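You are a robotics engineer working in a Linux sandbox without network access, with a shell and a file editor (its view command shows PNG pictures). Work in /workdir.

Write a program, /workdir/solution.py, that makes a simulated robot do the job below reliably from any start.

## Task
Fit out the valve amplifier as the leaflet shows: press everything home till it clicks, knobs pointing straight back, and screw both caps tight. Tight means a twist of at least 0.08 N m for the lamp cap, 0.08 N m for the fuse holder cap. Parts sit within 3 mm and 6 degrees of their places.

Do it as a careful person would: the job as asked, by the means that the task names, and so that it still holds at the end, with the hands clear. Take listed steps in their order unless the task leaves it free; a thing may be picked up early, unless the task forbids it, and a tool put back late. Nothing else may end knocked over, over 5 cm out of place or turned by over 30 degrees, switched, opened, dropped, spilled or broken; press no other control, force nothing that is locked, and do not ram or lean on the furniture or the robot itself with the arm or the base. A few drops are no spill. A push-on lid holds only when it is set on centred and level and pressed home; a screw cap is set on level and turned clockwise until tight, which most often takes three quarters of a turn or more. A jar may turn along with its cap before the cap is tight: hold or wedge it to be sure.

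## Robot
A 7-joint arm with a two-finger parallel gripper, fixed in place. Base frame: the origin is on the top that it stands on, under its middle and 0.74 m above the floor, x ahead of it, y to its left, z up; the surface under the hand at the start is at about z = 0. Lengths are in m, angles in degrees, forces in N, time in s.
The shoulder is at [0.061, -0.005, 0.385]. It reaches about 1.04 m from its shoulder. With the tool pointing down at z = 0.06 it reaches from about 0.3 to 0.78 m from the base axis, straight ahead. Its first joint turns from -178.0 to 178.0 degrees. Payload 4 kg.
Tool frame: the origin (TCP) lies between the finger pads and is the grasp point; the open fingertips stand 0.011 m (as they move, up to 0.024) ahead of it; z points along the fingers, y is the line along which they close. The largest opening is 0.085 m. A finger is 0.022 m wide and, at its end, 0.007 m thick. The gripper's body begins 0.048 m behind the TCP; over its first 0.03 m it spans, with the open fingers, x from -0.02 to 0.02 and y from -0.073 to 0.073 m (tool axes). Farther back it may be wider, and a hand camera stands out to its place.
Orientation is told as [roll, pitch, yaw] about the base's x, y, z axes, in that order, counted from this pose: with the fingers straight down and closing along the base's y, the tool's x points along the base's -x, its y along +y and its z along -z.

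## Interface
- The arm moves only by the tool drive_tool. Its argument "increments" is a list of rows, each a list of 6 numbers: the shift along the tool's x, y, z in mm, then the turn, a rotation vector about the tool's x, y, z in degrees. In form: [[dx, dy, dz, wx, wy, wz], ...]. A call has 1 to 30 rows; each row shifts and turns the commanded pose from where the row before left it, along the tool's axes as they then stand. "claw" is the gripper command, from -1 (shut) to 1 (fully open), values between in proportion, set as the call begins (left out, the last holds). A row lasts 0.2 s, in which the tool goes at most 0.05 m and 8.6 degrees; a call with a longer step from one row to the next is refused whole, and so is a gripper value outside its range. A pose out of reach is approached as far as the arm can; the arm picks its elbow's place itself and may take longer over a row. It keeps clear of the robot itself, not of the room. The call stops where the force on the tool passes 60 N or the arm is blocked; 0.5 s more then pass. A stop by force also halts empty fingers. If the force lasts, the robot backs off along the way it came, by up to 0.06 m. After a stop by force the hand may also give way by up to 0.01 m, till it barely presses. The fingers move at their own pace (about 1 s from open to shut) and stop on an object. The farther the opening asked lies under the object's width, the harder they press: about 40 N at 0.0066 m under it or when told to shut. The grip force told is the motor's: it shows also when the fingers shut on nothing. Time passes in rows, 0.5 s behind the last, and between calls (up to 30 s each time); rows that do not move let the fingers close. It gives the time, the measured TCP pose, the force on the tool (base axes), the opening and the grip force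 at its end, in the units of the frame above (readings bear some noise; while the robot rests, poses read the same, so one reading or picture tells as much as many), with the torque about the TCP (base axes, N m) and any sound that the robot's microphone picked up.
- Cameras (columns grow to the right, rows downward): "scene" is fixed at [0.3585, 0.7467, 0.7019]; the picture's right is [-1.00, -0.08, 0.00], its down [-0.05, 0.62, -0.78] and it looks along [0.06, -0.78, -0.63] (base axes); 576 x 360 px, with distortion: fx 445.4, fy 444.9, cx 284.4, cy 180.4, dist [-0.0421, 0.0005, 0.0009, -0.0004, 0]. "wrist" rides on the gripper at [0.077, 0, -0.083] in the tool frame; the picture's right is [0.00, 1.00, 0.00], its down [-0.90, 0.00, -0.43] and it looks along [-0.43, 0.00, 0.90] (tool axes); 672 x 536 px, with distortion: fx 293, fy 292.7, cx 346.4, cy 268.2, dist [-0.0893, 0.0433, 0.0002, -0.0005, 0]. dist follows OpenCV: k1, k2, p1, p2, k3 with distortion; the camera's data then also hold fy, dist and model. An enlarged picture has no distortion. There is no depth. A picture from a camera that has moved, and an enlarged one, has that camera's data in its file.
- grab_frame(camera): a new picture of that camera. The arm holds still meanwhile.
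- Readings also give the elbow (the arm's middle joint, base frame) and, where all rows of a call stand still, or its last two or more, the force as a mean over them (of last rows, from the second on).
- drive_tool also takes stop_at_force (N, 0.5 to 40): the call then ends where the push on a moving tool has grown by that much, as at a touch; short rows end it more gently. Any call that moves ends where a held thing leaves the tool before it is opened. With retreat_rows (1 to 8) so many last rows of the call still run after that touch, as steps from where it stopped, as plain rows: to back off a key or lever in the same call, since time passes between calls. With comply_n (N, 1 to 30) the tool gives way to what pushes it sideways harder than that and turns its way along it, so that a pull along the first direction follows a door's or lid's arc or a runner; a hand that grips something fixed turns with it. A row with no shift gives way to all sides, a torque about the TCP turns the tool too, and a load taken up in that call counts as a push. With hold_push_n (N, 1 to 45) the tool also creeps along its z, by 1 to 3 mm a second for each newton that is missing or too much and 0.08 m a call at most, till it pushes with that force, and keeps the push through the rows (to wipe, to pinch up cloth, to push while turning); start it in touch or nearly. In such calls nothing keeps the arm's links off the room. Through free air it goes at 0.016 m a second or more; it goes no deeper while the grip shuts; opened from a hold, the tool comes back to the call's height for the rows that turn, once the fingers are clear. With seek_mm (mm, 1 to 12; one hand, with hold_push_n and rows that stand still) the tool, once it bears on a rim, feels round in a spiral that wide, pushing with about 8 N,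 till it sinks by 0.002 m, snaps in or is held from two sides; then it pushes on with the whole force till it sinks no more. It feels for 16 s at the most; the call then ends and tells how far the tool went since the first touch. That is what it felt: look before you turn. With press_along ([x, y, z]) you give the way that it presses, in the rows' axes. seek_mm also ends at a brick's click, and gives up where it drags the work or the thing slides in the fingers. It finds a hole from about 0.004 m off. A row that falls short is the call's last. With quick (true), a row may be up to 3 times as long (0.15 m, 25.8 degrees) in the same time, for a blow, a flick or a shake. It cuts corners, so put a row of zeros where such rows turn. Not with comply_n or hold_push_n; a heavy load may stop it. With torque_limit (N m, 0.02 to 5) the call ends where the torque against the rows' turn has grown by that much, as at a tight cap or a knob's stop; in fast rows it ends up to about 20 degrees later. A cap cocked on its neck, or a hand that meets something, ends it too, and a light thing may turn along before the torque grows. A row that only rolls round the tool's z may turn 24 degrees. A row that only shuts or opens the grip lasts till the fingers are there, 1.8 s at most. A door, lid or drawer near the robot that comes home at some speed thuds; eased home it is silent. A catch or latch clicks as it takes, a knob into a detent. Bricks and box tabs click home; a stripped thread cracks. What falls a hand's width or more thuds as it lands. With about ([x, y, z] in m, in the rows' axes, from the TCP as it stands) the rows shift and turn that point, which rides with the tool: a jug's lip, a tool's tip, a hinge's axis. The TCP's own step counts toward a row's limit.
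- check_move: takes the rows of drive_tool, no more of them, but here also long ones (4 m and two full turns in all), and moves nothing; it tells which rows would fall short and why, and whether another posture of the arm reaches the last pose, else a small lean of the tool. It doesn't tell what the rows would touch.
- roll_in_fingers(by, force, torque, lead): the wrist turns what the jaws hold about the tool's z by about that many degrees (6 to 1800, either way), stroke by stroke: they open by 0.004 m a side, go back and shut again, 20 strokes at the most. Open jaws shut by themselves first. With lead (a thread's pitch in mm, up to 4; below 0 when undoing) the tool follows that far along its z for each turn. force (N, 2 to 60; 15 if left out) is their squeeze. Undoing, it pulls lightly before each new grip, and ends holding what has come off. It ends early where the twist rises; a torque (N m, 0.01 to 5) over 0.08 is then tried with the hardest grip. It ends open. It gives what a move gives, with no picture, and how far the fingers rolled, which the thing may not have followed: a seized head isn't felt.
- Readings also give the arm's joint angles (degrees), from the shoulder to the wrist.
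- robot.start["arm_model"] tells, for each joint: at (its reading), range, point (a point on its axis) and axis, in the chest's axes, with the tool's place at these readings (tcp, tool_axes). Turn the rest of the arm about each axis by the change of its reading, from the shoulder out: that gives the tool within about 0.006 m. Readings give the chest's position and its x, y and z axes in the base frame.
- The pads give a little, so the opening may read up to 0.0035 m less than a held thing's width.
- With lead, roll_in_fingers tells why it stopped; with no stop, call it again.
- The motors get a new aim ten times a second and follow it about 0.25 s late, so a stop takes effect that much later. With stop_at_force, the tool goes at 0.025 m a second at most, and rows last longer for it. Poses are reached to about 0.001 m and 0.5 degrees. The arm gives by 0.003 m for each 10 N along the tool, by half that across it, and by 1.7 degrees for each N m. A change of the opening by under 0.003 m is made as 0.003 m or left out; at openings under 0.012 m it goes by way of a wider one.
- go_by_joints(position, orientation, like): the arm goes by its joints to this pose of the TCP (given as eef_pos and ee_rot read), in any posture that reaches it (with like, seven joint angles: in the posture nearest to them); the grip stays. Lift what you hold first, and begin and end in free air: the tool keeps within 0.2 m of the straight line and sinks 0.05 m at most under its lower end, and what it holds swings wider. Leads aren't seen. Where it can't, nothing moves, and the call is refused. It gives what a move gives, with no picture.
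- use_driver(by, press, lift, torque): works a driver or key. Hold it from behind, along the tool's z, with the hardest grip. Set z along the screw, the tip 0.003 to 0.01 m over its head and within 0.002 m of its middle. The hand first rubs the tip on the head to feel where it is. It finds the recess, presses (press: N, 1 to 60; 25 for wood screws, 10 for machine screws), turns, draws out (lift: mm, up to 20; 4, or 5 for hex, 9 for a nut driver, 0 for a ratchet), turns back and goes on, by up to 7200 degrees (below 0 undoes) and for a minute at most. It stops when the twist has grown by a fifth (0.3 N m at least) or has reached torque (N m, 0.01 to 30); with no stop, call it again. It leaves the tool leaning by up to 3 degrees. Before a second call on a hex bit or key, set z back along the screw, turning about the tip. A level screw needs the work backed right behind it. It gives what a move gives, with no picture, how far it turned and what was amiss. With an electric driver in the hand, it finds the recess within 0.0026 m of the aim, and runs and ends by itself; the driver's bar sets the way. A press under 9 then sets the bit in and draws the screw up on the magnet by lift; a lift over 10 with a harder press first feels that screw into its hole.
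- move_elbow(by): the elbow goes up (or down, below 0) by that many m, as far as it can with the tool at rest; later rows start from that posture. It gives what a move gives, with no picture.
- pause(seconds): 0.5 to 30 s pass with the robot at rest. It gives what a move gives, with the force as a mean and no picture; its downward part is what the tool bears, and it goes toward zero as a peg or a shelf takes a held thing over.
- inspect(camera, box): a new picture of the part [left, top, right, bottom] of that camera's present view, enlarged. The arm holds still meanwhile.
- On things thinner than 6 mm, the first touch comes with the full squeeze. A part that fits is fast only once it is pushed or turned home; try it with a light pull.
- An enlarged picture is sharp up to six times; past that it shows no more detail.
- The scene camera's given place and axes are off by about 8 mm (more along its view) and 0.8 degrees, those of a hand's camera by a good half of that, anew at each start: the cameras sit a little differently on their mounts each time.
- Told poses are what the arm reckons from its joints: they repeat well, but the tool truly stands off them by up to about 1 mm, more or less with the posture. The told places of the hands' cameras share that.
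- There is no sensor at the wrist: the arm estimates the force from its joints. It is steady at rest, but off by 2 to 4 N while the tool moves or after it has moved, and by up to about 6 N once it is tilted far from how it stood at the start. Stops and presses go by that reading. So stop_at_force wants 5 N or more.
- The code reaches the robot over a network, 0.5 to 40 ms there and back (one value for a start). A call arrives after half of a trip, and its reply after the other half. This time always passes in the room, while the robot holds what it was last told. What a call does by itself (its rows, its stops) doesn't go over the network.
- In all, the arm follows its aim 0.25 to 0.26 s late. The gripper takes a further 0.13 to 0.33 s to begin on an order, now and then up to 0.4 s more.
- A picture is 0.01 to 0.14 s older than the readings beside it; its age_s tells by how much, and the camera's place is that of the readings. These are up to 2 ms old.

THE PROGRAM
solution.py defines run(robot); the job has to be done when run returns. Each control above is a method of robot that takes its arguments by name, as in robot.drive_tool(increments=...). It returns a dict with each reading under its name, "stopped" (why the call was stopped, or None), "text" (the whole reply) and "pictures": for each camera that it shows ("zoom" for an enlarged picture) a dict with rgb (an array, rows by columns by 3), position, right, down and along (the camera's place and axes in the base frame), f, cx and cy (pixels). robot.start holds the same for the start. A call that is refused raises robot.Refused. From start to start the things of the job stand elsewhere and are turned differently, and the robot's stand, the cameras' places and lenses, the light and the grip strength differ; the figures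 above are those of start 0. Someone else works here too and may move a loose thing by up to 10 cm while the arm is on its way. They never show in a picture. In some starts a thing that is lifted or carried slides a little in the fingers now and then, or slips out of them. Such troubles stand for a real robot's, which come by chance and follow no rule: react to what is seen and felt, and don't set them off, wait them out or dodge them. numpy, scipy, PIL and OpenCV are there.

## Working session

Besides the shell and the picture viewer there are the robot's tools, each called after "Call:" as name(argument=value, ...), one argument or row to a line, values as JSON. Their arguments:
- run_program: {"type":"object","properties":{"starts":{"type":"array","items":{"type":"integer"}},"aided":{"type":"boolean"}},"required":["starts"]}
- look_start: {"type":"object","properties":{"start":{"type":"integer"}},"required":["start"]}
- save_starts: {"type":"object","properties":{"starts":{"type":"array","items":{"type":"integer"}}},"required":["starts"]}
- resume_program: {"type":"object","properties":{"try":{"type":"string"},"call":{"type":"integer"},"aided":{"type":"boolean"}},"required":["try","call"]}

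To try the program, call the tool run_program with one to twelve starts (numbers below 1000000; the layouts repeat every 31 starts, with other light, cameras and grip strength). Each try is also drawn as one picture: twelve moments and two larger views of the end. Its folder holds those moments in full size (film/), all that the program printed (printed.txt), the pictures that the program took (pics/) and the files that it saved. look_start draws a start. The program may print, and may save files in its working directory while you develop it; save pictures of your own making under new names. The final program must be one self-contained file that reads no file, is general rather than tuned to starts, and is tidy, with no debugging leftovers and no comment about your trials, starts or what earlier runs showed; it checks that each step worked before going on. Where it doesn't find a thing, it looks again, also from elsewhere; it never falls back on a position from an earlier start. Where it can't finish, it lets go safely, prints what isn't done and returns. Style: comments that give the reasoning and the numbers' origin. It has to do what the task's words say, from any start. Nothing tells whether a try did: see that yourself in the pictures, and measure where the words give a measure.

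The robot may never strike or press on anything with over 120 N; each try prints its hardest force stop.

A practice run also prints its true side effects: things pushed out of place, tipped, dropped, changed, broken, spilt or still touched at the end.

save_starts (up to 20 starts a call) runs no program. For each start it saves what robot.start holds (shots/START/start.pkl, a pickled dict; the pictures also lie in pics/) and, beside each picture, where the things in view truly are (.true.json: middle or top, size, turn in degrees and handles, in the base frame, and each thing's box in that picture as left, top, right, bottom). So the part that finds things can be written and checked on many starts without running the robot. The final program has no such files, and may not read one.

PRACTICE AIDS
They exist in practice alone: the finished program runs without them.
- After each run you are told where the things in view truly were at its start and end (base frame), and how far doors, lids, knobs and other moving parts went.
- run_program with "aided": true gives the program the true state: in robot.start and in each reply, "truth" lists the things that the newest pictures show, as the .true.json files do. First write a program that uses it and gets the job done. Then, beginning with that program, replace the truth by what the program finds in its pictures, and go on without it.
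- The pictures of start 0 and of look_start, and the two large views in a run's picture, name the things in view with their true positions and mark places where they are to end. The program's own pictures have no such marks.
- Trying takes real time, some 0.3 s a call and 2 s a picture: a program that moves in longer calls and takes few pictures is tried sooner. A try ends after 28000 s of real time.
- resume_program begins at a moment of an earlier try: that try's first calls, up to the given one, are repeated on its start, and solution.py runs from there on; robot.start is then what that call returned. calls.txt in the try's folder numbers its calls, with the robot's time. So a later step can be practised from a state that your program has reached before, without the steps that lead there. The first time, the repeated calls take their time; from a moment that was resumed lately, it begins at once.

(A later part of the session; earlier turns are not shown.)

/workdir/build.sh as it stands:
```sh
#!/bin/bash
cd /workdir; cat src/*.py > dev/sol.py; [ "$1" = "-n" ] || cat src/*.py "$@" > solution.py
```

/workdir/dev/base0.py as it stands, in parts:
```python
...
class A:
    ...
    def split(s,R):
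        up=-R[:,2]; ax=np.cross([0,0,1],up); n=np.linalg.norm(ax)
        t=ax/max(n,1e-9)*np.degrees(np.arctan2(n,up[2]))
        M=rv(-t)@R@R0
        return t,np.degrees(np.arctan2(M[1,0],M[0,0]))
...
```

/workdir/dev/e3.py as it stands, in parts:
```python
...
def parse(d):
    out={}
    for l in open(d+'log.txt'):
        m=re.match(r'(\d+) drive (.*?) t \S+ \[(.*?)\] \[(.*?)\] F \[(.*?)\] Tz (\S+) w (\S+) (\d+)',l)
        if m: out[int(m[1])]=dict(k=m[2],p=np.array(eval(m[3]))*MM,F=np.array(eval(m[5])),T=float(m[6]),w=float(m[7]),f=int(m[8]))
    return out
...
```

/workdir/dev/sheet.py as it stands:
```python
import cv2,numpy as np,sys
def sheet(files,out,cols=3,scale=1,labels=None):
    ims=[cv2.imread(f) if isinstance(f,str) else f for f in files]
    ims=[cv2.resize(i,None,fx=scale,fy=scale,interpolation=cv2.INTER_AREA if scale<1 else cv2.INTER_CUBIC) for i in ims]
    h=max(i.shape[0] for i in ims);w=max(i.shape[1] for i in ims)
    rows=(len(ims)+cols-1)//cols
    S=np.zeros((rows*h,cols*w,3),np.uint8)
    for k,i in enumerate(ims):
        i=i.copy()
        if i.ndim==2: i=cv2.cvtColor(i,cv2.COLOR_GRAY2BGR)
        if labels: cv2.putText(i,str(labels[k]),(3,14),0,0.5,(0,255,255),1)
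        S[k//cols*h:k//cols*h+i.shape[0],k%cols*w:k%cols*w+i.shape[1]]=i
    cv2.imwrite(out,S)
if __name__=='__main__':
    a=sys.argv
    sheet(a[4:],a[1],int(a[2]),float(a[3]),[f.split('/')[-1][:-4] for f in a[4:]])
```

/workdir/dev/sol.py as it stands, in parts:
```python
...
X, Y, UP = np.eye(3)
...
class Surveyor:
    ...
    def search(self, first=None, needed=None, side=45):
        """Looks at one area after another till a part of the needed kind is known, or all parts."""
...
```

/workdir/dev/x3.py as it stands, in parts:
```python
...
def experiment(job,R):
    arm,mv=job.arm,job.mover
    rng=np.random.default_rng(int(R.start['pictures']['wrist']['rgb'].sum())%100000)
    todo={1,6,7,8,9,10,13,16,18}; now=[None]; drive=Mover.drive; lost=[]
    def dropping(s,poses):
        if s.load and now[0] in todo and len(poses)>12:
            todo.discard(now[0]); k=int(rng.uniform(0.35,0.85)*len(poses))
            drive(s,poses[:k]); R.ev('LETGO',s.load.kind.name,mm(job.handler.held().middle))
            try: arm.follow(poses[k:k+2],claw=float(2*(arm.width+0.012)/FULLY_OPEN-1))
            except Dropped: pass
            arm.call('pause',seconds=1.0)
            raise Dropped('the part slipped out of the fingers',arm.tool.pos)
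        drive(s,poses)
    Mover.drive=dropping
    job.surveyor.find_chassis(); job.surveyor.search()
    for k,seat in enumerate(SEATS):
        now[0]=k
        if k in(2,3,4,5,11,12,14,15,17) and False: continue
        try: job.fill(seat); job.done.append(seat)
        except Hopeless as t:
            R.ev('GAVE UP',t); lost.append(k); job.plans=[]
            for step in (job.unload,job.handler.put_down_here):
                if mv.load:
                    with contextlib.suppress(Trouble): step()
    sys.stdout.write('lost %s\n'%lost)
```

```bash
cd /workdir; for f in $(grep -l "left the tool" runs/0*/ev.txt | grep -v 028_); do echo "== $f"; grep -B3 -A0 "left the tool" $f | grep -v "HEARD\|STOP\|sound\|glance" | cut -c1-110 | tail -2; n=$(grep "left the tool" $f | head -1 | cut -d' ' -f1); grep "^$n drive" ${f%ev.txt}log.txt | cut -c1-110; grep -A8 "left the tool" $f | grep "examine.*ok" | head -1; tail -1 ${f%ev.txt}printed.txt 2>/dev/null | cut -c1-20; done 2>&1 | head -90
```

```text
== runs/020_start28/ev.txt
285 t415  grip w26.4/26.5 f40 off (0.0 0.1 -0.5)
286 t415 TROUBLE the part slipped out of the fingers
287 drive incre=7 t 416.3 [293.1, -224.1, 71.9] [1, 8, 91] F [-1.2, 0.7, 0.2] Tz 0.12 w 0.0 30 q [-30, 43, 10,
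314 t446 examine bulb (285 -224 5) LY-179/88 67/52 ok 
done 15 t1830 cpu69 
== runs/021_start25/ev.txt
316 t504  grip w10.1/11.0 f29 off (-0.8 0.5 -0.2)
318 drive incre=27 t 511.0 [319.1, -5.8, 257.1] [-5, -37, -163] F [1.0, 0.4, -3.1] Tz -0.12 w 1.4 0 q [7, 34, 
352 t558 examine bulb (207 123 4) LY-159/88 68/84 ok 
done 19 t1458 cpu82 
== runs/022_start28/ev.txt
570 t824  refit s0.86 (-0.5 0.5 0.0) 0.18
575 t828  held 87/45 d (-0.2 0.3 0.6) a0.4  TAKEN 
577 drive incre=2 t 829.6 [227.3, 79.0, 100.7] [0, 38, -45] F [0.2, 1.4, 1.7] Tz 0.32 w 0.0 32 q [-31, 54, -27
620 t905 examine bulb (147 176 6) LY169/88 60/77 ok 
done 7 t920 cpu97 ca
== runs/023_start6/ev.txt
1545 t2505  grip w27.6/29.0 f40 off (-0.3 0.7 0.3)
1547 drive incre=19 t 2510.4 [451.8, -144.3, 114.7] [0, 0, -70] F [-2.1, 0.4, 0.7] Tz -0.01 w 16.0 0 q [-49, 5
1578 t2558 examine shield (452 -166 13) LY-67/90 77/87 ok T(2.1 -0.6 -0.1)/90
done 19 t2754 cpu181
== runs/026_start16/ev.txt
141 t233 PLAN knob (254 -183 16) up0 c1.2 a15 h10 tilt15 -> seat cpu0
149 t245  grip w20.7/21.0 f40 off (-0.5 -0.3 0.2)
151 drive incre=19 t 251.3 [215.0, 278.7, 183.0] [0, -15, -150] F [2.5, -0.4, 1.4] Tz -0.07 w 8.5 0 q [41, 33,
189 t307 examine preamp valve (204 417 10) LY-4/89 61/89 ok T(0.4 -0.6 -0.6)/90
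done 5 t906 cpu102 c
== runs/027_start23/ev.txt
86 t152 PLAN knob (255 -219 17) up0 c0.2 a0 h3 tilt0 -> seat cpu0
94 t164  grip w20.8/21.0 f42 off (-0.3 -0.4 -0.3)
96 drive incre=19 t 169.3 [248.2, 256.0, 175.6] [0, 1, 122] F [0.6, -1.7, 0.2] Tz 0.01 w 6.8 0 q [60, 25, 8, 1
134 t224 examine knob (326 213 62) LY-47/89 82/50 ok T(-0.4 1.0 0.5)/90
done 19 t1283 cpu77 
== runs/031_start105/ev.txt
183 t286 PLAN knob (297 -219 16) up0 c0.6 a8 h3 tilt8 -> seat cpu0
191 t297  grip w20.8/21.0 f42 off (0.2 -0.4 -0.2)
193 drive incre=17 t 302.7 [206.6, 182.8, 176.3] [0, -8, -150] F [2.2, -1.1, 0.8] Tz -0.03 w 8.4 0 q [36, 23, 
233 t368 examine knob (216 154 60) LY18/180 76/80 ok 
done 5 t730 cpu108 c
== runs/031_start121/ev.txt
428 t678 study (204.1 55.4) missing {}
428 t678  stroke tilt30 sweep105
405 drive incre=15 t 644.2 [202.9, 54.8, 105.4] [-1, -32, 136] F [0.4, 2.8, -0.9] Tz 0.08 w 7.2 0 q [-17, 46, 
done 19 t1476 cpu69 
== runs/031_start99/ev.txt
790 t1290  grip w28.1/29.0 f39 off (0.3 0.4 -0.1)
792 drive incre=30 t 1295.0 [468.3, -19.4, 285.9] [-17, -28, -176] F [0.4, -1.3, -1.7] Tz 0.02 w 16.1 0 q [-15
821 t1335 examine shield (335 -4 23) LY164/90 72/86 ok 
done 19 t1591 cpu112
== runs/033_start144/ev.txt
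172 t272 PLAN knob (253 -58 16) up0 c0.6 a15 h7 tilt15 -> seat cpu0
181 t284  grip w20.7/21.0 f47 off (-0.3 0.6 0.5)
183 drive incre=12 t 288.2 [252.6, 175.6, 116.1] [1, -14, 178] F [2.7, -3.0, 2.0] Tz -0.21 w 8.3 0 q [29, 37, 
211 t322 examine knob (281 88 59) up1 86/72 ok 
done 19 t1180 cpu61 
== runs/033_start149/ev.txt
281 t423  grip w61.2/62.0 f40 off (0.2 0.0 0.1)
315 t472 examine shield (369 -372 13) LY-131/90 53/80 ok 
done 19 t1307 cpu73 
```

```bash
cd /workdir; sed -i 's/todo={1,6,7,8,9,10,13,16,18}/todo={2,5,6,7,9,11,14,17}/' dev/x3.py; ./build.sh dev/dev.py dev/x3.py; python3 -c "import ast;ast.parse(open('solution.py').read())"
```

```text
(no output)
```

Call:
run_program(
  starts=[160,161,162,163,164,165,166,167],
  aided=true,
)

```text
start 160: the program ran to its end; ended at 2169 s after 1387 calls; force stops 1, the hardest at 60 N; side effects: none; picture: runs/035_start160/film.png
truly, at the start (base frame, m): amplifier chassis middle [0.284, 0.126, 0.057], turned 89.0 degrees; preamp valve middle [0.247, 0.527, 0.011], turned 167.0 degrees; valve shield middle [0.36, -0.162, 0.022], turned 101.0 degrees; preamp valve middle [0.238, 0.422, 0.041], turned -90.0 degrees; valve shield middle [0.343, -0.21, 0.039], turned -92.0 degrees; valve shield middle [0.341, -0.275, 0.039], turned -92.0 degrees; power valve middle [0.3, 0.482, 0.05], turned -90.0 degrees; power valve middle [0.3, 0.422, 0.05], turned -90.0 degrees; rectifier valve middle [0.3, 0.362, 0.055], turned -90.0 degrees; amplifier knob middle [0.296, -0.141, 0.017], turned -72.0 degrees; amplifier knob middle [0.293, -0.202, 0.017], turned -127.0 degrees; amplifier knob middle [0.291, -0.264, 0.017], turned -42.0 degrees; amplifier knob middle [0.252, -0.151, 0.017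], turned -102.0 degrees; amplifier knob middle [0.25, -0.213, 0.017], turned -62.0 degrees; amplifier knob middle [0.248, -0.275, 0.017], turned -147.0 degrees; pilot bulb middle [0.168, -0.316, 0.005], turned -109.0 degrees
truly, at the end (base frame, m): amplifier chassis middle [0.284, 0.126, 0.057], turned 89.0 degrees; valve shield middle [0.284, 0.031, 0.083], turned -31.0 degrees; valve shield middle [0.285, 0.086, 0.083], turned 63.0 degrees; valve shield middle [0.283, -0.024, 0.083], turned -47.0 degrees; power valve middle [0.289, 0.213, 0.094], turned -121.0 degrees; power valve middle [0.287, 0.15, 0.094], turned -121.0 degrees; rectifier valve middle [0.29, 0.275, 0.099], turned -91.0 degrees; amplifier knob middle [0.353, 0.145, 0.064], turned 87.0 degrees; amplifier knob middle [0.35, 0.013, 0.064], turned 89.0 degrees; amplifier knob middle [0.351, 0.057, 0.064], turned 89.0 degrees; amplifier knob middle [0.354, 0.189, 0.064], turned 88.0 degrees; amplifier knob middle [0.348, -0.031, 0.064], turned 88.0 degrees; amplifier knob middle [0.352, 0.101, 0.064], turned 89.0 degrees; lamp cap middle [0.355, 0.239, 0.073], turned 29.0 degrees; fuse holder cap middle [0.357, 0.286, 0.079], turned -31.0 degrees; valve stand middle [0.27, 0.422, 0.01], turned -90.0 degrees
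lost []
done 19 t2169 cpu120 calls 1387 rss 482 13 troubles 159:the part slipped out of the fingers | 333:the part slipped out of the fingers | 456:the part slipped out of the fingers

start 161: the program ran to its end; ended at 2811 s after 1805 calls; force stops 0; side effects: none; picture: runs/035_start161/film.png
truly, at the start (base frame, m): amplifier chassis middle [0.287, 0.262, 0.057], turned -91.0 degrees; preamp valve middle [0.238, 0.632, 0.041], turned -90.0 degrees; valve shield middle [0.354, 0.042, 0.02], turned 142.0 degrees; preamp valve middle [0.19, 0.541, 0.011], turned -97.0 degrees; valve shield middle [0.365, -0.02, 0.022], turned -80.0 degrees; preamp valve middle [0.238, 0.512, 0.041], turned -90.0 degrees; valve shield middle [0.36, -0.154, 0.022], turned -91.0 degrees; power valve middle [0.3, 0.632, 0.05], turned -90.0 degrees; power valve middle [0.3, 0.572, 0.05], turned -90.0 degrees; rectifier valve middle [0.3, 0.512, 0.055], turned -90.0 degrees; amplifier knob middle [0.298, 0.003, 0.017], turned -70.0 degrees; amplifier knob middle [0.298, -0.059, 0.017], turned -125.0 degrees; amplifier knob middle [0.298, -0.121, 0.017], turned -40.0 degrees; amplifier knob middle [0.255, -0.009, 0.017], turned -100.0 degrees; amplifier knob middle [0.255, -0.071, 0.017], turned -60.0 degrees; amplifier knob middle [0.255, -0.133, 0.017], turned -145.0 degrees
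truly, at the end (base frame, m): amplifier chassis middle [0.287, 0.262, 0.057], turned -91.0 degrees; valve shield middle [0.287, 0.357, 0.083], turned -1.0 degrees; valve shield middle [0.286, 0.302, 0.083], turned 137.0 degrees; valve shield middle [0.289, 0.412, 0.083], turned -152.0 degrees; power valve middle [0.282, 0.175, 0.094], turned 102.0 degrees; power valve middle [0.284, 0.237, 0.094], turned -92.0 degrees; rectifier valve middle [0.281, 0.112, 0.099], turned -107.0 degrees; amplifier knob middle [0.218, 0.243, 0.064], turned -91.0 degrees; amplifier knob middle [0.223, 0.419, 0.064], turned -92.0 degrees; amplifier knob middle [0.22, 0.331, 0.064], turned -92.0 degrees; amplifier knob middle [0.219, 0.287, 0.064], turned -92.0 degrees; amplifier knob middle [0.222, 0.375, 0.064], turned -92.0 degrees; amplifier knob middle [0.217, 0.199, 0.064], turned -91.0 degrees; pilot bulb middle [0.216, 0.149, 0.066], turned -178.0 degrees; lamp cap middle [0.392, -0.129, 0.011], turned -134.0 degrees; fuse holder cap middle [0.215, 0.102, 0.079], turned -47.0 degrees
lost [9]
done 18 t2811 cpu216 calls 1805 rss 509 7 troubles 187:the part slipped out of the fingers | 323:the part slipped out of the fingers | 423:the part slipped out of the fingers

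start 162: the program ran to its end; ended at 3299 s after 2115 calls; force stops 0; side effects: none; picture: runs/035_start162/film.png
truly, at the start (base frame, m): amplifier chassis middle [0.288, 0.216, 0.057], turned -89.0 degrees; preamp valve middle [0.192, 0.599, 0.011], turned 164.0 degrees; valve shield middle [0.392, 0.0, 0.014], turned 68.0 degrees; preamp valve middle [0.238, 0.522, 0.041], turned -90.0 degrees; valve shield middle [0.372, -0.124, 0.022], turned 95.0 degrees; preamp valve middle [0.238, 0.462, 0.041], turned -90.0 degrees; valve shield middle [0.384, -0.204, 0.021], turned 18.0 degrees; power valve middle [0.3, 0.582, 0.05], turned -90.0 degrees; power valve middle [0.3, 0.522, 0.05], turned -90.0 degrees; rectifier valve middle [0.3, 0.462, 0.055], turned -90.0 degrees; amplifier knob middle [0.298, -0.047, 0.017], turned -70.0 degrees; amplifier knob middle [0.298, -0.109, 0.017], turned -125.0 degrees; amplifier knob middle [0.298, -0.171, 0.017], turned -40.0 degrees; amplifier knob middle [0.255, -0.059, 0.017], turned -100.0 degrees; amplifier knob middle [0.255, -0.121, 0.017], turned -60.0 degrees; amplifier knob middle [0.255, -0.183, 0.017], turned -145.0 degrees
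truly, at the end (base frame, m): amplifier chassis middle [0.289, 0.216, 0.057], turned -89.0 degrees; preamp valve middle [0.286, 0.256, 0.081], turned 16.0 degrees; valve shield middle [0.286, 0.256, 0.083], turned 16.0 degrees; valve shield middle [0.285, 0.311, 0.083], turned 104.0 degrees; power valve middle [0.287, 0.191, 0.094], turned -14.0 degrees; power valve middle [0.496, 0.476, 0.016], turned 84.0 degrees; rectifier valve middle [0.289, 0.066, 0.099], turned -134.0 degrees; amplifier knob middle [0.221, 0.194, 0.064], turned -89.0 degrees; amplifier knob middle [0.219, 0.282, 0.064], turned -89.0 degrees; amplifier knob middle [0.219, 0.326, 0.064], turned -90.0 degrees; amplifier knob middle [0.22, 0.238, 0.064], turned -89.0 degrees; amplifier knob middle [0.222, 0.15, 0.064], turned -88.0 degrees; amplifier knob middle [0.218, 0.37, 0.064], turned -88.0 degrees; lamp cap middle [0.223, 0.1, 0.073], turned -44.0 degrees; fuse holder cap middle [0.223, 0.053, 0.079], turned -59.0 degrees; knob board middle [0.28, -0.115, 0.01], turned -90.0 degrees
lost [17]
done 18 t3299 cpu287 calls 2115 rss 508 16 troubles 181:the part slipped out of the fingers | 339:the part slipped out of the fingers | 1176:the part slipped out of the fingers

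start 163: the program ran to its end; ended at 4249 s after 2604 calls; force stops 0; side effects: none; picture: runs/035_start163/film.png
truly, at the start (base frame, m): amplifier chassis middle [0.287, 0.215, 0.057], turned -96.0 degrees; preamp valve middle [0.238, 0.582, 0.041], turned -90.0 degrees; valve shield middle [0.357, -0.069, 0.022], turned -157.0 degrees; preamp valve middle [0.19, 0.514, 0.011], turned 80.0 degrees; valve shield middle [0.348, -0.115, 0.039], turned -90.0 degrees; preamp valve middle [0.238, 0.462, 0.041], turned -90.0 degrees; valve shield middle [0.411, -0.199, 0.014], turned -2.0 degrees; power valve middle [0.3, 0.582, 0.05], turned -90.0 degrees; power valve middle [0.3, 0.522, 0.05], turned -90.0 degrees; rectifier valve middle [0.3, 0.462, 0.055], turned -90.0 degrees; amplifier knob middle [0.298, -0.047, 0.017], turned -70.0 degrees; amplifier knob middle [0.298, -0.109, 0.017], turned -125.0 degrees; amplifier knob middle [0.298, -0.171, 0.017], turned -40.0 degrees; amplifier knob middle [0.25, -0.08, 0.017], turned 89.0 degrees; amplifier knob middle [0.255, -0.121, 0.017], turned -60.0 degrees; amplifier knob middle [0.255, -0.183, 0.017], turned -145.0 degrees
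truly, at the end (base frame, m): amplifier chassis middle [0.287, 0.215, 0.057], turned -96.0 degrees; mains fuse middle [0.243, -0.011, 0.003], turned 88.0 degrees; valve shield middle [0.295, 0.31, 0.083], turned 144.0 degrees; valve shield middle [0.3, 0.365, 0.083], turned 9.0 degrees; valve shield middle [0.289, 0.255, 0.083], turned 53.0 degrees; power valve middle [0.277, 0.129, 0.094], turned -149.0 degrees; power valve middle [0.283, 0.191, 0.094], turned -6.0 degrees; rectifier valve middle [0.27, 0.066, 0.099], turned -171.0 degrees; amplifier knob middle [0.222, 0.245, 0.064], turned -94.0 degrees; amplifier knob middle [-0.083, 0.332, 0.01], turned 87.0 degrees; amplifier knob middle [0.226, 0.289, 0.064], turned -98.0 degrees; amplifier knob middle [0.218, 0.201, 0.064], turned -96.0 degrees; amplifier knob middle [0.235, 0.376, 0.064], turned -92.0 degrees; amplifier knob middle [0.231, 0.333, 0.064], turned -95.0 degrees; pilot bulb middle [0.208, 0.108, 0.066], turned -24.0 degrees; lamp cap middle [0.189, 0.006, 0.012], turned 93.0 degrees
lost [5, 6, 9]
done 16 t4249 cpu452 calls 2604 rss 663 27 troubles 191:the part slipped out of the fingers | 340:the part slipped out of the fingers | 1498:the part slipped out of the fingers

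start 164: the program ran to its end; ended at 2407 s after 1542 calls; force stops 0; side effects: none; picture: runs/035_start164/film.png
truly, at the start (base frame, m): amplifier chassis middle [0.284, 0.147, 0.057], turned -93.0 degrees; preamp valve middle [0.193, 0.516, 0.011], turned -87.0 degrees; valve shield middle [0.348, -0.1, 0.039], turned -90.0 degrees; preamp valve middle [0.244, 0.474, 0.041], turned -92.0 degrees; valve shield middle [0.348, -0.165, 0.039], turned -90.0 degrees; preamp valve middle [0.242, 0.414, 0.041], turned -92.0 degrees; valve shield middle [0.372, -0.233, 0.022], turned 163.0 degrees; power valve middle [0.308, 0.532, 0.05], turned -92.0 degrees; power valve middle [0.306, 0.472, 0.05], turned -92.0 degrees; rectifier valve middle [0.358, 0.405, 0.015], turned -16.0 degrees; amplifier knob middle [0.298, -0.097, 0.017], turned -70.0 degrees; amplifier knob middle [0.298, -0.159, 0.017], turned -125.0 degrees; amplifier knob middle [0.298, -0.221, 0.017], turned -40.0 degrees; amplifier knob middle [0.255, -0.109, 0.017], turned -100.0 degrees; amplifier knob middle [0.255, -0.171, 0.017], turned -60.0 degrees; amplifier knob middle [0.255, -0.233, 0.017], turned -145.0 degrees
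truly, at the end (base frame, m): amplifier chassis middle [0.284, 0.147, 0.057], turned -93.0 degrees; valve shield middle [0.291, 0.297, 0.083], turned 12.0 degrees; valve shield middle [0.284, 0.187, 0.083], turned 72.0 degrees; valve shield middle [0.287, 0.242, 0.083], turned 174.0 degrees; power valve middle [0.28, 0.122, 0.094], turned -124.0 degrees; power valve middle [0.276, 0.061, 0.094], turned -3.0 degrees; rectifier valve middle [0.271, -0.003, 0.1], turned -18.0 degrees; amplifier knob middle [0.214, 0.13, 0.064], turned -93.0 degrees; amplifier knob middle [0.316, 0.095, 0.061], turned -122.0 degrees; amplifier knob middle [0.22, 0.218, 0.064], turned -93.0 degrees; amplifier knob middle [0.217, 0.174, 0.064], turned -95.0 degrees; amplifier knob middle [0.225, 0.306, 0.064], turned -94.0 degrees; amplifier knob middle [0.222, 0.262, 0.064], turned -93.0 degrees; pilot bulb middle [0.121, -0.001, 0.005], turned 153.0 degrees; lamp cap middle [0.209, 0.036, 0.073], turned -49.0 degrees; fuse holder cap middle [0.206, -0.01, 0.079], turned -62.0 degrees
lost [5, 7]
done 17 t2407 cpu273 calls 1542 rss 523 26 troubles 165:the part slipped out of the fingers | 264:the fingers cannot get at the knob | 283:the fingers cannot get at the knob

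start 165: the program ran to its end; ended at 2098 s after 1411 calls; force stops 0; side effects: none; picture: runs/035_start165/film.png
truly, at the start (base frame, m): amplifier chassis middle [0.346, -0.035, 0.057], turned -137.0 degrees; preamp valve middle [0.577, 0.25, 0.041], turned -137.0 degrees; valve shield middle [0.211, -0.281, 0.039], turned -135.0 degrees; preamp valve middle [0.533, 0.21, 0.041], turned -137.0 degrees; valve shield middle [0.165, -0.327, 0.039], turned -135.0 degrees; preamp valve middle [0.489, 0.169, 0.041], turned -137.0 degrees; valve shield middle [0.138, -0.378, 0.022], turned 60.0 degrees; power valve middle [0.619, 0.205, 0.05], turned -137.0 degrees; power valve middle [0.575, 0.164, 0.05], turned -137.0 degrees; rectifier valve middle [0.531, 0.123, 0.055], turned -137.0 degrees; amplifier knob middle [0.177, -0.244, 0.017], turned -115.0 degrees; amplifier knob middle [0.134, -0.288, 0.017], turned -170.0 degrees; amplifier knob middle [0.09, -0.332, 0.017], turned -85.0 degrees; amplifier knob middle [0.139, -0.222, 0.017], turned -145.0 degrees; amplifier knob middle [0.095, -0.266, 0.017], turned -105.0 degrees; amplifier knob middle [0.051, -0.31, 0.017], turned 170.0 degrees
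truly, at the end (base frame, m): amplifier chassis middle [0.346, -0.035, 0.057], turned -137.0 degrees; valve shield middle [0.414, 0.031, 0.083], turned 117.0 degrees; preamp valve middle [0.374, -0.007, 0.081], turned 133.0 degrees; valve shield middle [0.455, 0.068, 0.083], turned 13.0 degrees; preamp valve middle [0.414, 0.031, 0.081], turned -137.0 degrees; valve shield middle [0.374, -0.007, 0.083], turned 148.0 degrees; power valve middle [0.301, -0.116, 0.068], turned 162.0 degrees; power valve middle [0.327, -0.051, 0.094], turned -167.0 degrees; rectifier valve middle [0.235, -0.136, 0.099], turned 178.0 degrees; amplifier knob middle [0.285, 0.0, 0.064], turned -137.0 degrees; amplifier knob middle [0.349, 0.06, 0.064], turned -136.0 degrees; amplifier knob middle [0.317, 0.03, 0.064], turned -138.0 degrees; amplifier knob middle [0.347, -0.138, 0.062], turned 48.0 degrees; amplifier knob middle [0.413, 0.12, 0.064], turned -135.0 degrees; amplifier knob middle [0.381, 0.09, 0.064], turned -137.0 degrees; lamp cap middle [0.216, -0.064, 0.073], turned -77.0 degrees
lost [5, 17]
done 17 t2098 cpu213 calls 1411 rss 459 26 troubles 137:the part slipped out of the fingers | 307:the part slipped out of the fingers | 412:the fingers cannot get at the knob

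start 166: the program ran to its end; ended at 3998 s after 2646 calls; force stops 0; side effects: none; picture: runs/035_start166/film.png
truly, at the start (base frame, m): amplifier chassis middle [0.282, 0.212, 0.057], turned -87.0 degrees; mains fuse middle [0.208, -0.145, 0.024], turned -90.0 degrees; preamp valve middle [0.172, 0.605, 0.011], turned 157.0 degrees; valve shield middle [0.348, -0.05, 0.039], turned -90.0 degrees; preamp valve middle [0.237, 0.515, 0.041], turned -93.0 degrees; valve shield middle [0.348, -0.115, 0.039], turned -90.0 degrees; preamp valve middle [0.19, 0.504, 0.01], turned 155.0 degrees; valve shield middle [0.348, -0.18, 0.039], turned -90.0 degrees; power valve middle [0.302, 0.572, 0.05], turned -93.0 degrees; power valve middle [0.299, 0.512, 0.05], turned -93.0 degrees; rectifier valve middle [0.296, 0.452, 0.055], turned -93.0 degrees; amplifier knob middle [0.298, -0.047, 0.017], turned -70.0 degrees; amplifier knob middle [0.298, -0.109, 0.017], turned -125.0 degrees; amplifier knob middle [0.298, -0.171, 0.017], turned -40.0 degrees; amplifier knob middle [0.255, -0.059, 0.017], turned -100.0 degrees; amplifier knob middle [0.255, -0.121, 0.017], turned -60.0 degrees
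truly, at the end (base frame, m): amplifier chassis middle [0.282, 0.212, 0.057], turned -87.0 degrees; valve shield middle [0.401, 0.134, 0.014], turned -178.0 degrees; valve shield middle [0.273, 0.362, 0.083], turned 18.0 degrees; preamp valve middle [0.278, 0.251, 0.081], turned 93.0 degrees; valve shield middle [0.275, 0.307, 0.083], turned 153.0 degrees; power valve middle [0.284, 0.125, 0.094], turned -69.0 degrees; power valve middle [0.281, 0.187, 0.094], turned -88.0 degrees; rectifier valve middle [0.287, 0.062, 0.099], turned -162.0 degrees; amplifier knob middle [0.211, 0.276, 0.064], turned -88.0 degrees; amplifier knob middle [0.207, 0.363, 0.064], turned -88.0 degrees; amplifier knob middle [0.328, -0.003, 0.009], turned -31.0 degrees; amplifier knob middle [0.215, 0.188, 0.064], turned -89.0 degrees; amplifier knob middle [0.209, 0.319, 0.064], turned -86.0 degrees; amplifier knob middle [0.213, 0.232, 0.064], turned -87.0 degrees; lamp cap middle [0.22, 0.094, 0.073], turned -28.0 degrees; fuse holder cap middle [0.222, 0.047, 0.079], turned -42.0 degrees
lost [5, 15]
done 17 t3998 cpu400 calls 2646 rss 583 17 troubles 149:the part slipped out of the fingers | 1184:the part slipped out of the fingers | 1506:the part slipped out of the fingers

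start 167: the program ran to its end; ended at 5654 s after 3559 calls; force stops 6, the hardest at 72 N; side effects: none; picture: runs/035_start167/film.png
truly, at the start (base frame, m): amplifier chassis middle [0.274, 0.158, 0.057], turned -91.0 degrees; preamp valve middle [0.189, 0.439, 0.01], turned 158.0 degrees; valve shield middle [0.364, -0.092, 0.022], turned 156.0 degrees; preamp valve middle [0.157, 0.476, 0.01], turned 100.0 degrees; valve shield middle [0.348, -0.165, 0.039], turned -90.0 degrees; preamp valve middle [0.238, 0.412, 0.041], turned -90.0 degrees; valve shield middle [0.511, -0.29, 0.014], turned 157.0 degrees; power valve middle [0.3, 0.532, 0.05], turned -90.0 degrees; power valve middle [0.3, 0.472, 0.05], turned -90.0 degrees; rectifier valve middle [0.3, 0.412, 0.055], turned -90.0 degrees; amplifier knob middle [0.298, -0.097, 0.017], turned -70.0 degrees; amplifier knob middle [0.298, -0.159, 0.017], turned -125.0 degrees; amplifier knob middle [0.298, -0.221, 0.017], turned -40.0 degrees; amplifier knob middle [0.255, -0.109, 0.017], turned -100.0 degrees; amplifier knob middle [0.255, -0.171, 0.017], turned -60.0 degrees; amplifier knob middle [0.255, -0.233, 0.017], turned -145.0 degrees
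truly, at the end (base frame, m): amplifier chassis middle [0.274, 0.158, 0.057], turned -91.0 degrees; preamp valve middle [0.273, 0.198, 0.081], turned -76.0 degrees; valve shield middle [0.274, 0.253, 0.083], turned 73.0 degrees; valve shield middle [0.275, 0.308, 0.083], turned 15.0 degrees; power valve middle [0.268, 0.58, 0.016], turned 102.0 degrees; power valve middle [0.271, 0.072, 0.094], turned -46.0 degrees; rectifier valve middle [0.27, 0.008, 0.099], turned -166.0 degrees; amplifier knob middle [0.206, 0.138, 0.064], turned -90.0 degrees; amplifier knob middle [0.209, 0.314, 0.064], turned -91.0 degrees; amplifier knob middle [0.207, 0.226, 0.064], turned -90.0 degrees; amplifier knob middle [0.207, 0.182, 0.064], turned -91.0 degrees; amplifier knob middle [0.27, 0.132, 0.069], turned -40.0 degrees; amplifier knob middle [0.208, 0.27, 0.064], turned -92.0 degrees; pilot bulb middle [0.114, -0.12, 0.005], turned 12.0 degrees; lamp cap middle [0.205, 0.044, 0.073], turned -46.0 degrees; fuse holder cap middle [0.204, -0.003, 0.079], turned -60.0 degrees
lost [5, 7, 15, 16]
done 15 t5654 cpu498 calls 3559 rss 579 23 troubles 174:the part slipped out of the fingers | 1050:the part slipped out of the fingers | 2360:the part slipped out of the fingers
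```

```bash
cd /workdir; cat > dev/l1.py <<'E'
import sys,re,glob
for d in sorted(glob.glob('/workdir/runs/%s_*/'%sys.argv[1])):
    L=open(d+'ev.txt').read().split('\n'); seat=None; drop={}
    out=[]
    for i,l in enumerate(L):
        m=re.search(r'== seat (\d+) (.*)',l)
        if m: seat=int(m[1]); kind=m[2]; i0=i
        if 'LETGO' in l:
            nxt=next((x for x in L[i:i+40] if 'examine '+l.split('LETGO ')[1].split(' (')[0] in x and ' ok' in x),None)
            out.append('  s%d %s -> %s'%(seat,re.sub(r' t\d+ LETGO','',l),nxt and re.sub(r' t\d+ examine','',nxt)[:70]))
        if 'GAVE UP' in l: out.append('     LOST s%d %s'%(seat,l))
    print(d); print('\n'.join(out))
E
python3 dev/l1.py 035 | cut -c1-130
```

```text
/workdir/runs/035_start160/
  s2 157 knob (325.5 -39.4 121.4) -> 190 knob (330 -13 61) LY178/91 74/58 ok T(2.5 1.1 -0.7)/90
  s5 331 knob (442.7 -213.1 100.7) -> 372 knob (369 -77 9) LY171/89 80/32 ok T(3.1 0.8 -1.0)/87
  s6 454 fuse (389.4 -74.4 133.1) -> 485 fuse (411 -26 2) LY68/89 68/79 ok T(1.2 0.8 -0.9)/90
  s7 681 bulb (293.6 -266.8 112.1) -> 716 bulb (385 -228 3) LY19/88 79/72 ok T(1.3 0.6 -1.1)/88
  s9 875 lamp cap (279.4 -98.1 130.0) -> 905 lamp cap (312 -85 14) up0 73/47 ok 
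  s11 1035 preamp valve (315.3 187.6 116.2) -> 1067 preamp valve (326 120 61) LY-76/89 75/88 ok T(1.6 1.5 -1.2)/90
  s14 1201 shield (352.0 -130.8 177.9) -> 1231 shield (562 -125 13) LY163/90 74/77 ok T(2.0 0.5 -0.2)/90
/workdir/runs/035_start161/
  s2 185 knob (311.7 -70.4 155.3) -> 228 knob (230 59 8) up1 65/32 ok 
  s5 321 lamp cap (364.4 -112.6 128.5) -> None
  s7 421 bulb (309.1 -196.9 113.4) -> 459 bulb (312 -183 4) LY33/87 78/86 ok 
     LOST s9 1292 t2002 GAVE UP no lamp cap is to be seen
  s14 1530 shield (342.7 75.8 162.4) -> 1560 shield (224 49 13) LY-1/90 71/75 ok T(-0.7 -1.1 -0.2)/90
  s17 1713 power valve (332.3 581.9 194.4) -> 1744 power valve (368 485 15) LY-124/92 57/77 ok T(-0.4 -1.1 0.1)/93
/workdir/runs/035_start162/
  s2 179 knob (315.0 75.3 151.8) -> 212 knob (312 124 61) LY-143/180 80/63 ok T(-1.1 1.4 0.3)/180
  s5 337 knob (120.9 381.2 110.8) -> None
  s7 1174 bulb (265.5 3.4 139.7) -> 1204 bulb (251 1 4) LY92/88 86/94 ok 
  s14 1613 shield (257.8 195.5 145.8) -> 1643 shield (252 199 81) up0 82/61 ok T(-0.5 1.2 -1.1)/0
  s17 1749 power valve (333.0 449.9 193.1) -> 1791 power valve (494 477 15) LY-8/93 52/66 ok T(-1.2 1.3 -0.4)/93
     LOST s17 2091 t3257 GAVE UP gave up on the power valve
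/workdir/runs/035_start163/
  s2 189 knob (324.5 163.2 154.7) -> 221 knob (313 216 60) LY29/180 90/87 ok T(-0.4 1.2 -0.2)/180
  s5 338 knob (50.5 367.1 105.8) -> None
     LOST s5 1485 t2248 GAVE UP no knob is to be seen
  s6 1496 fuse (236.5 -50.9 102.8) -> 1529 fuse (243 -10 1) LY179/93 63/66 ok T(0.1 0.4 -1.3)/90
     LOST s6 1719 t2760 GAVE UP gave up on the fuse
  s9 1862 lamp cap (207.6 14.2 129.2) -> 1894 lamp cap (188 6 9) LY3/91 79/63 ok 
     LOST s9 2140 t3542 GAVE UP gave up on the lamp cap
  s11 2175 preamp valve (262.6 421.9 149.4) -> 2306 preamp valve (268 403 78) up0 68/80 ok T(-0.1 1.1 -1.3)/0
  s14 2372 shield (370.2 -29.1 175.4) -> 2403 shield (422 -41 13) LY128/90 84/85 ok T(0.4 0.1 -0.6)/90
  s17 2509 power valve (338.1 522.9 194.5) -> 2541 power valve (516 517 15) LY95/93 65/77 ok T(-0.2 -0.0 -0.5)/93
/workdir/runs/035_start164/
  s2 163 knob (339.7 29.4 156.9) -> 192 knob (318 95 59) up0 81/52 ok T(2.6 0.8 -1.6)/0
     LOST s5 481 t734 GAVE UP gave up on the knob
  s7 517 bulb (183.1 -31.4 122.3) -> 565 bulb (122 0 3) LY69/87 61/76 ok 
     LOST s7 645 t973 GAVE UP gave up on the bulb
  s14 1015 shield (385.1 -76.3 177.9) -> 1044 shield (397 98 13) LY-94/90 63/87 ok T(2.6 0.0 -0.5)/90
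  s17 1153 power valve (366.3 278.7 193.2) -> 1458 power valve (429 194 14) LY-106/92 57/78 ok T(2.4 0.5 -1.2)/93
/workdir/runs/035_start165/
  s2 135 knob (174.3 -214.6 156.5) -> 294 knob (193 -169 9) LY51/91 84/29 ok T(0.4 -1.0 -0.4)/90
  s5 305 knob (281.4 -137.9 147.5) -> 337 knob (341 -121 60) up0 50/66 ok T(1.5 0.8 -1.1)/90
     LOST s5 590 t814 GAVE UP gave up on the knob
  s7 621 bulb (265.5 -237.8 170.5) -> 649 bulb (112 -312 13) LY-136/88 89/86 ok 
  s14 989 shield (393.2 -89.2 176.7) -> 1032 shield (361 -30 65) LY155/90 79/92 ok T(1.2 -1.5 -0.1)/90
  s17 1158 power valve (402.2 -69.8 196.0) -> 1201 power valve (301 -115 67) LY-135/92 70/83 ok T(0.7 0.0 -0.6)/93
     LOST s17 1387 t2054 GAVE UP gave up on the power valve
/workdir/runs/035_start166/
  s2 147 knob (361.6 9.8 156.2) -> None
     LOST s5 1142 t1746 GAVE UP no knob is to be seen
  s7 1182 bulb (398.8 -63.3 108.4) -> 1214 bulb (443 -49 4) LY60/87 75/85 ok 
  s11 1504 preamp valve (219.1 550.2 146.6) -> 1534 preamp valve (219 496 30) LY-119/90 64/88 ok T(-0.2 0.9 0.2)/89
  s14 1654 shield (370.3 113.7 178.4) -> 1687 shield (399 135 14) LY92/90 63/86 ok T(-1.1 1.1 0.1)/90
     LOST s15 1954 t2985 GAVE UP gave up on the shield
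  s17 1984 power valve (366.6 412.5 197.0) -> None
/workdir/runs/035_start167/
  s2 172 knob (298.7 96.9 150.8) -> None
     LOST s5 1011 t1436 GAVE UP no knob is to be seen
  s7 1048 bulb (166.9 -286.9 179.3) -> None
     LOST s7 2117 t3126 GAVE UP no bulb is to be seen
  s11 2358 preamp valve (257.0 313.0 161.1) -> 2402 preamp valve (249 250 62) LY-106/89 68/89 ok T(0.7 1.5 0.0)/90
  s14 2571 shield (361.6 95.5 183.5) -> 2602 shield (302 180 82) LY-141/180 85/71 ok T(-0.2 1.6 -0.3)/180
     LOST s15 3041 t4603 GAVE UP gave up on the shield
     LOST s16 3403 t5409 GAVE UP gave up on the power valve
  s17 3433 power valve (333.2 116.8 218.2) -> 3473 power valve (222 23 82) LY2/127 60/83 ok T(0.3 1.5 -0.0)/127
```

```bash
cd /workdir; awk '$1>=321 && $1<=420' runs/035_start161/ev.txt | cut -c1-120 | head -14; echo; awk '$1>=147 && $1<=300' runs/035_start166/ev.txt | cut -c1-120 | head -20; echo; awk '$1>=172 && $1<=300' runs/035_start167/ev.txt | cut -c1-120 | head -16; python3 dev/rn.py 3 0.62 35:161 333 337 35:166 160 164 35:167 186 190
```

```text
321 t512 LETGO lamp cap (364.4 -112.6 128.5)
322 t514 HEARD thud
323 t515 TROUBLE the part slipped out of the fingers
342 t536  glance4 shield 22/86 d (4.5 -1.3 0.1) a3.7 z21.3  T(-5.3 -5.2 -0.3)/89 FAIL
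342 t536  glance4 shield 23/86 d (4.6 3.7 -0.1) a1.4 z20.6  T(-6.7 -5.8 0.5)/77 FAIL
342 t536 study (386.8 -125.9) missing {'lamp cap': 1, 'shield': 2}
354 t561 examine shield (363 -151 21) LY153/89 80/94 ok T(-0.2 -1.5 -0.9)/89
366 t583 examine shield (382 -104 19) LY-171/77 70/83 ok T(-0.5 -0.9 -1.1)/77
366 t583 PLAN knob (230 59 8) up1 c6.8 a37 h10 tilt37 -> seat cpu1
370 t592  glance knob 64/56 d (-0.3 0.5 -0.0) a0.1 z-0.8 ptr -107.9  
374 t597  grip w20.7/20.0 f47 off (0.0 -0.3 -0.0)
378 t604  held 85/80 d (-0.4 -0.3 1.5) a1.8 spin-0.1 TAKEN 
379 t604  refit s0.79 (-0.2 0.2 0.0) 0.03
383 t608  trued by 0.0 left 0.3

147 t234 LETGO knob (361.6 9.8 156.2)
149 t237 TROUBLE the part slipped out of the fingers
167 t257 study (351.9 87.0) missing {'knob': 1}
167 t257 PLAN knob (297 -46 16) up0 c0.6 a8 h3 tilt8 -> seat cpu0
172 t268  glance knob 61/54 d (0.5 0.6 -0.0) a0.0 z7.8 ptr 18.9 T(0.1 1.1 -0.2)/0 
176 t273  grip w20.8/21.0 f40 off (0.0 0.1 0.0)
180 t279  held 86/58 d (-0.2 0.2 -0.4) a1.6 spin-1.1 TAKEN T(-0.1 0.9 -1.0)/1
181 t279  refit s0.77 (-0.1 0.6 0.0) 0.07
185 t283  trued by 0.0 left 0.4
187 t285  inserted foot (0.3 0.4 55.0) clicks 1
190 t288  glance knob 85/85 d (0.7 -0.2 -0.5) a0.5 z54.4 ptr -0.2 T(0.0 0.6 -0.6)/0 
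190 t288 == seat 3 knob
190 t288 PLAN knob (254 -182 16) up0 c0.4 a8 h3 tilt8 -> seat cpu0
194 t294  glance knob 74/76 d (0.2 0.5 -0.0) a0.1 z7.5 ptr -57.8  
198 t300  grip w20.8/21.0 f41 off (0.0 0.2 -0.0)
202 t306  held 90/60 d (-0.2 0.2 -0.9) a1.2 spin-0.6 TAKEN 
203 t306  refit s0.80 (-0.3 -0.1 0.0) -0.05
207 t310  trued by 0.0 left -0.2
209 t312  inserted foot (0.4 -0.2 53.9) clicks 1
212 t315  glance knob 90/83 d (-0.2 -0.5 -1.1) a2.6 z53.9 ptr -0.3 T(-0.7 0.6 -1.1)/0 

172 t281 LETGO knob (298.7 96.9 150.8)
174 t284 TROUBLE the part slipped out of the fingers
192 t302 study (260.1 168.4) missing {'knob': 1}
192 t302 PLAN knob (298 -219 17) up0 c0.4 a8 h3 tilt8 -> seat cpu0
196 t313  glance knob 84/76 d (-0.7 0.9 -0.0) a0.1 z8.0 ptr 50.9 T(-0.2 2.1 0.0)/0 
200 t318  grip w20.7/21.0 f41 off (-0.3 1.1 -0.1)
205 t326  held 92/63 d (-1.2 -0.3 -0.9) a1.3 spin-0.7 TAKEN T(0.0 1.3 -0.8)/1
206 t326  refit s0.76 (-0.5 -0.4 0.0) 0.05
210 t330  trued by 0.0 left 0.2
212 t333  inserted foot (0.4 0.1 55.0) clicks 1
215 t335  glance knob 91/84 d (0.4 0.1 -0.4) a1.2 z54.7 ptr 0.4 T(0.6 1.5 -0.4)/0 
215 t335 == seat 3 knob
215 t335 PLAN knob (255 -107 16) up0 c0.5 a15 h7 tilt15 -> seat cpu0
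219 t341  glance knob 89/64 d (-0.1 0.2 -0.0) a0.1 z7.7 ptr -9.2 T(0.5 1.3 -0.3)/0 
223 t346  grip w20.1/21.0 f41 off (-0.3 0.2 0.1)
227 t351  held 90/58 d (-0.6 0.0 -0.3) a1.8 spin-0.5 TAKEN T(-0.1 1.5 -0.1)/0
```

View /workdir/view/a.png

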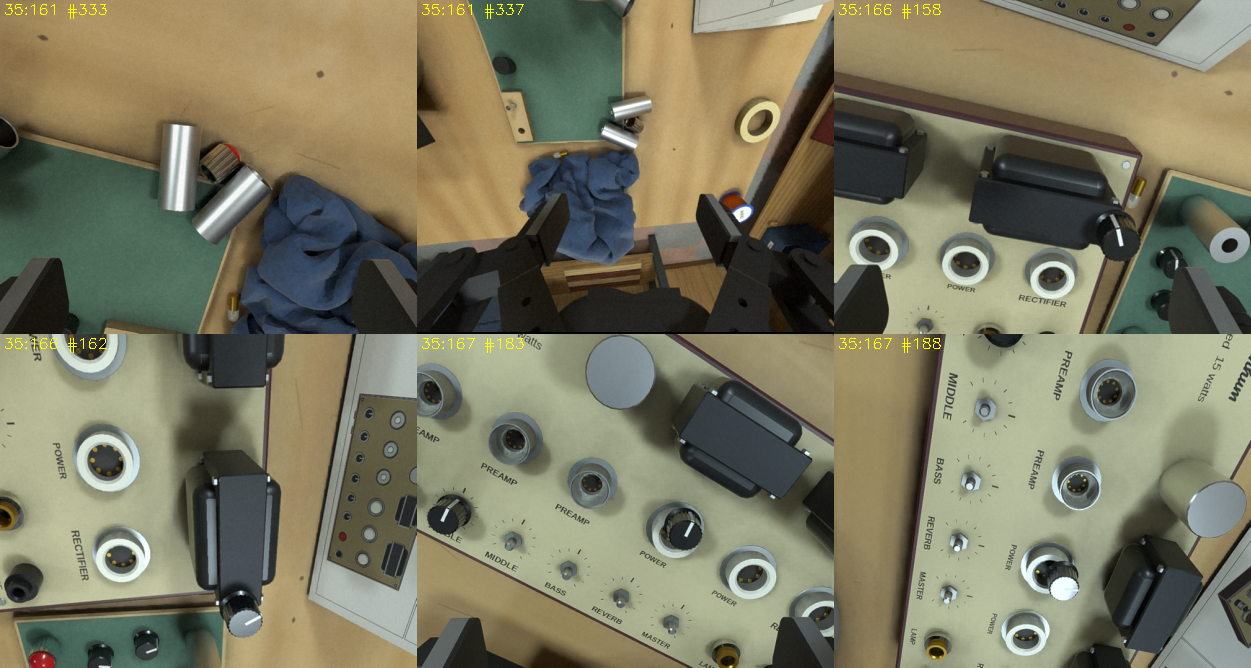

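```bash
cd /workdir; awk '$1>=1791 && $1<=1900' runs/035_start162/ev.txt | cut -c1-140 | head -14; echo; awk '$1>=1529 && $1<=1600' runs/035_start163/ev.txt | cut -c1-140 | head -6; echo;  awk '$1>=1894 && $1<=1990' runs/035_start163/ev.txt | cut -c1-140 | head -8; echo; awk '$1>=1687 && $1<=1950' runs/035_start166/ev.txt | cut -c1-140 | grep -A8 "seat 15"; echo; awk '$1>=2602 && $1<=3041' runs/035_start167/ev.txt | cut -c1-140 | grep -v "held\|refit\|sound" | head -40
```

```text
1791 t2741 examine power valve (494 477 15) LY-8/93 52/66 ok T(-1.2 1.3 -0.4)/93
1791 t2741 PLAN None cpu4
1791 t2741 TROUBLE the fingers cannot get at the power valve
1809 t2766  glance4 power valve 33/71 d (0.2 -0.2 0.5) a0.9 z17.7  T(-1.2 1.3 -0.4)/93 FAIL
1809 t2766 study (494.8 477.3) missing {'power valve': 1}
1821 t2791 examine power valve (495 477 15) LY-8/92 54/66 ok T(-0.9 1.1 -0.7)/93
1821 t2791 PLAN None cpu4
1821 t2791 TROUBLE the fingers cannot get at the power valve
1839 t2815  glance4 power valve 34/73 d (-0.0 0.3 0.8) a1.1 z16.8  T(-0.9 1.1 -0.7)/93 FAIL
1839 t2815 study (495.1 477.1) missing {'power valve': 1}
1851 t2842 examine power valve (495 477 15) LY-8/92 52/69 ok T(-0.9 1.3 -0.3)/93
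1851 t2842 PLAN None cpu4
1851 t2842 TROUBLE the fingers cannot get at the power valve
1869 t2867  glance4 power valve 36/73 d (-0.0 0.0 1.0) a1.5 z17.4  T(-0.9 1.3 -0.3)/93 FAIL

1529 t2326 examine fuse (243 -10 1) LY179/93 63/66 ok T(0.1 0.4 -1.3)/90
1529 t2326 PLAN None cpu9
1529 t2326 TROUBLE the fingers cannot get at the fuse
1548 t2366 study (243.1 -10.6) missing {'knob': 1}
1548 t2366 PLAN None cpu9
1548 t2366 TROUBLE the fingers cannot get at the fuse

1894 t3051 examine lamp cap (188 6 9) LY3/91 79/63 ok 
1894 t3051 PLAN None cpu4
1894 t3051 TROUBLE the fingers cannot get at the lamp cap
1916 t3096 study (188.7 6.5) missing {'knob': 1}
1916 t3096 PLAN None cpu4
1916 t3096 TROUBLE the fingers cannot get at the lamp cap
1940 t3144 study (188.7 6.4) missing {'knob': 1}
1940 t3144 PLAN None cpu4

1744 t2699 == seat 15 shield
1744 t2699 PLAN None cpu4
1744 t2699 TROUBLE the fingers cannot get at the shield
1763 t2730 study (399.9 135.1) missing {'knob': 1}
1773 t2745 examine knob (327 -1 9) LY-44/180 66/75 ok T(-0.8 1.1 0.2)/180
1773 t2745 PLAN None cpu4
1773 t2745 TROUBLE the fingers cannot get at the shield
1790 t2769 study (400.0 135.1) missing {}
1790 t2769 PLAN None cpu4

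2602 t3914 examine shield (302 180 82) LY-141/180 85/71 ok T(-0.2 1.6 -0.3)/180
2611 t3932 examine bulb (287 136 65) up1 41/37 NO 
2611 t3932 PLAN shield (302 180 82) LY-141/180 c7.4 a120 h8 tilt60 -> lay cpu6
2616 t3949  glance shield 91/90 d (-0.1 -0.1 -0.1) a0.3 z113.6  T(-0.2 1.4 -0.4)/180 
2621 t3959  grip w27.9/29.0 f40 off (-0.9 0.2 -0.5)
2631 t3977  glance shield 81/83 d (-1.8 -2.8 0.3) a1.0 z13.8  T(0.2 0.3 -0.6)/90 
2631 t3977 PLAN shield (118 417 13) LY149/91 c2.2 a45 h28 tilt46 -> seat cpu1
2635 t3987  glance shield 85/24 d (1.3 -1.0 -0.0) a0.3 z13.8  T(1.5 -0.8 -0.5)/90 
2639 t3992  grip w28.8/29.0 f41 off (0.1 -0.5 0.3)
2650 t4010  inserted foot (-0.3 -0.4 50.5) clicks 1
2652 t4013 == seat 15 shield
2652 t4013 PLAN shield (511 -289 13) LY67/90 c4.6 a90 h44 tilt0 -> lay cpu1
2656 t4025  glance shield 85/76 d (-0.6 0.2 -0.2) a0.3 z13.5  T(-0.3 0.9 -0.6)/90 
2660 t4031  grip w27.6/29.0 f40 off (-0.2 -0.1 -0.2)
2671 t4051  glance shield 86/83 d (-0.3 0.0 -0.2) a0.3 z12.8  T(0.5 1.7 -1.1)/90 
2671 t4051 PLAN shield (0 -420 12) LY-120/90 c2.7 a45 h40 tilt45 -> seat cpu0
2675 t4056  glance shield 95/15 d (0.6 1.0 0.2) a0.1 z13.0  T(1.2 2.6 -0.9)/90 
2679 t4061  grip w27.6/29.0 f40 off (-0.3 0.3 -0.0)
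2681 t4064 TROUBLE the part slipped out of the fingers
2700 t4084 study (-12.5 -442.5) missing {'knob': 1, 'bulb': 1, 'shield': 1}
2712 t4107 examine shield (85 -445 14) LY-107/90 76/82 ok T(0.1 1.9 0.0)/90
2740 t4150 examine knob (225 -333 10) LY101/90 0/46 NO 
2740 t4150 PLAN None cpu6
2740 t4150 TROUBLE the fingers cannot get at the shield
2756 t4172 study (85.1 -445.1) missing {'knob': 1, 'bulb': 1}
2773 t4205 examine knob (335 -477 9) LY172/180 14/65 NO 
2783 t4217 examine knob (329 -480 31) LY-160/83 20/89 NO 
2783 t4217 PLAN None cpu6
2783 t4217 TROUBLE the fingers cannot get at the shield
2800 t4241 study (84.9 -445.3) missing {'knob': 1, 'bulb': 1}
2816 t4271 examine knob (332 -477 9) LY53/180 18/72 NO 
2816 t4271 PLAN None cpu5
2816 t4271 TROUBLE the fingers cannot get at the shield
2832 t4291 study (85.3 -445.3) missing {'knob': 1, 'bulb': 1}
2832 t4291 PLAN None cpu6
2832 t4291 TROUBLE the fingers cannot get at the shield
2848 t4318 study (85.4 -444.9) missing {'knob': 1, 'bulb': 1}
2879 t4361 examine knob (320 -477 8) LY94/180 23/84 NO 
2879 t4361 PLAN None cpu5
2879 t4361 TROUBLE the fingers cannot get at the shield
```

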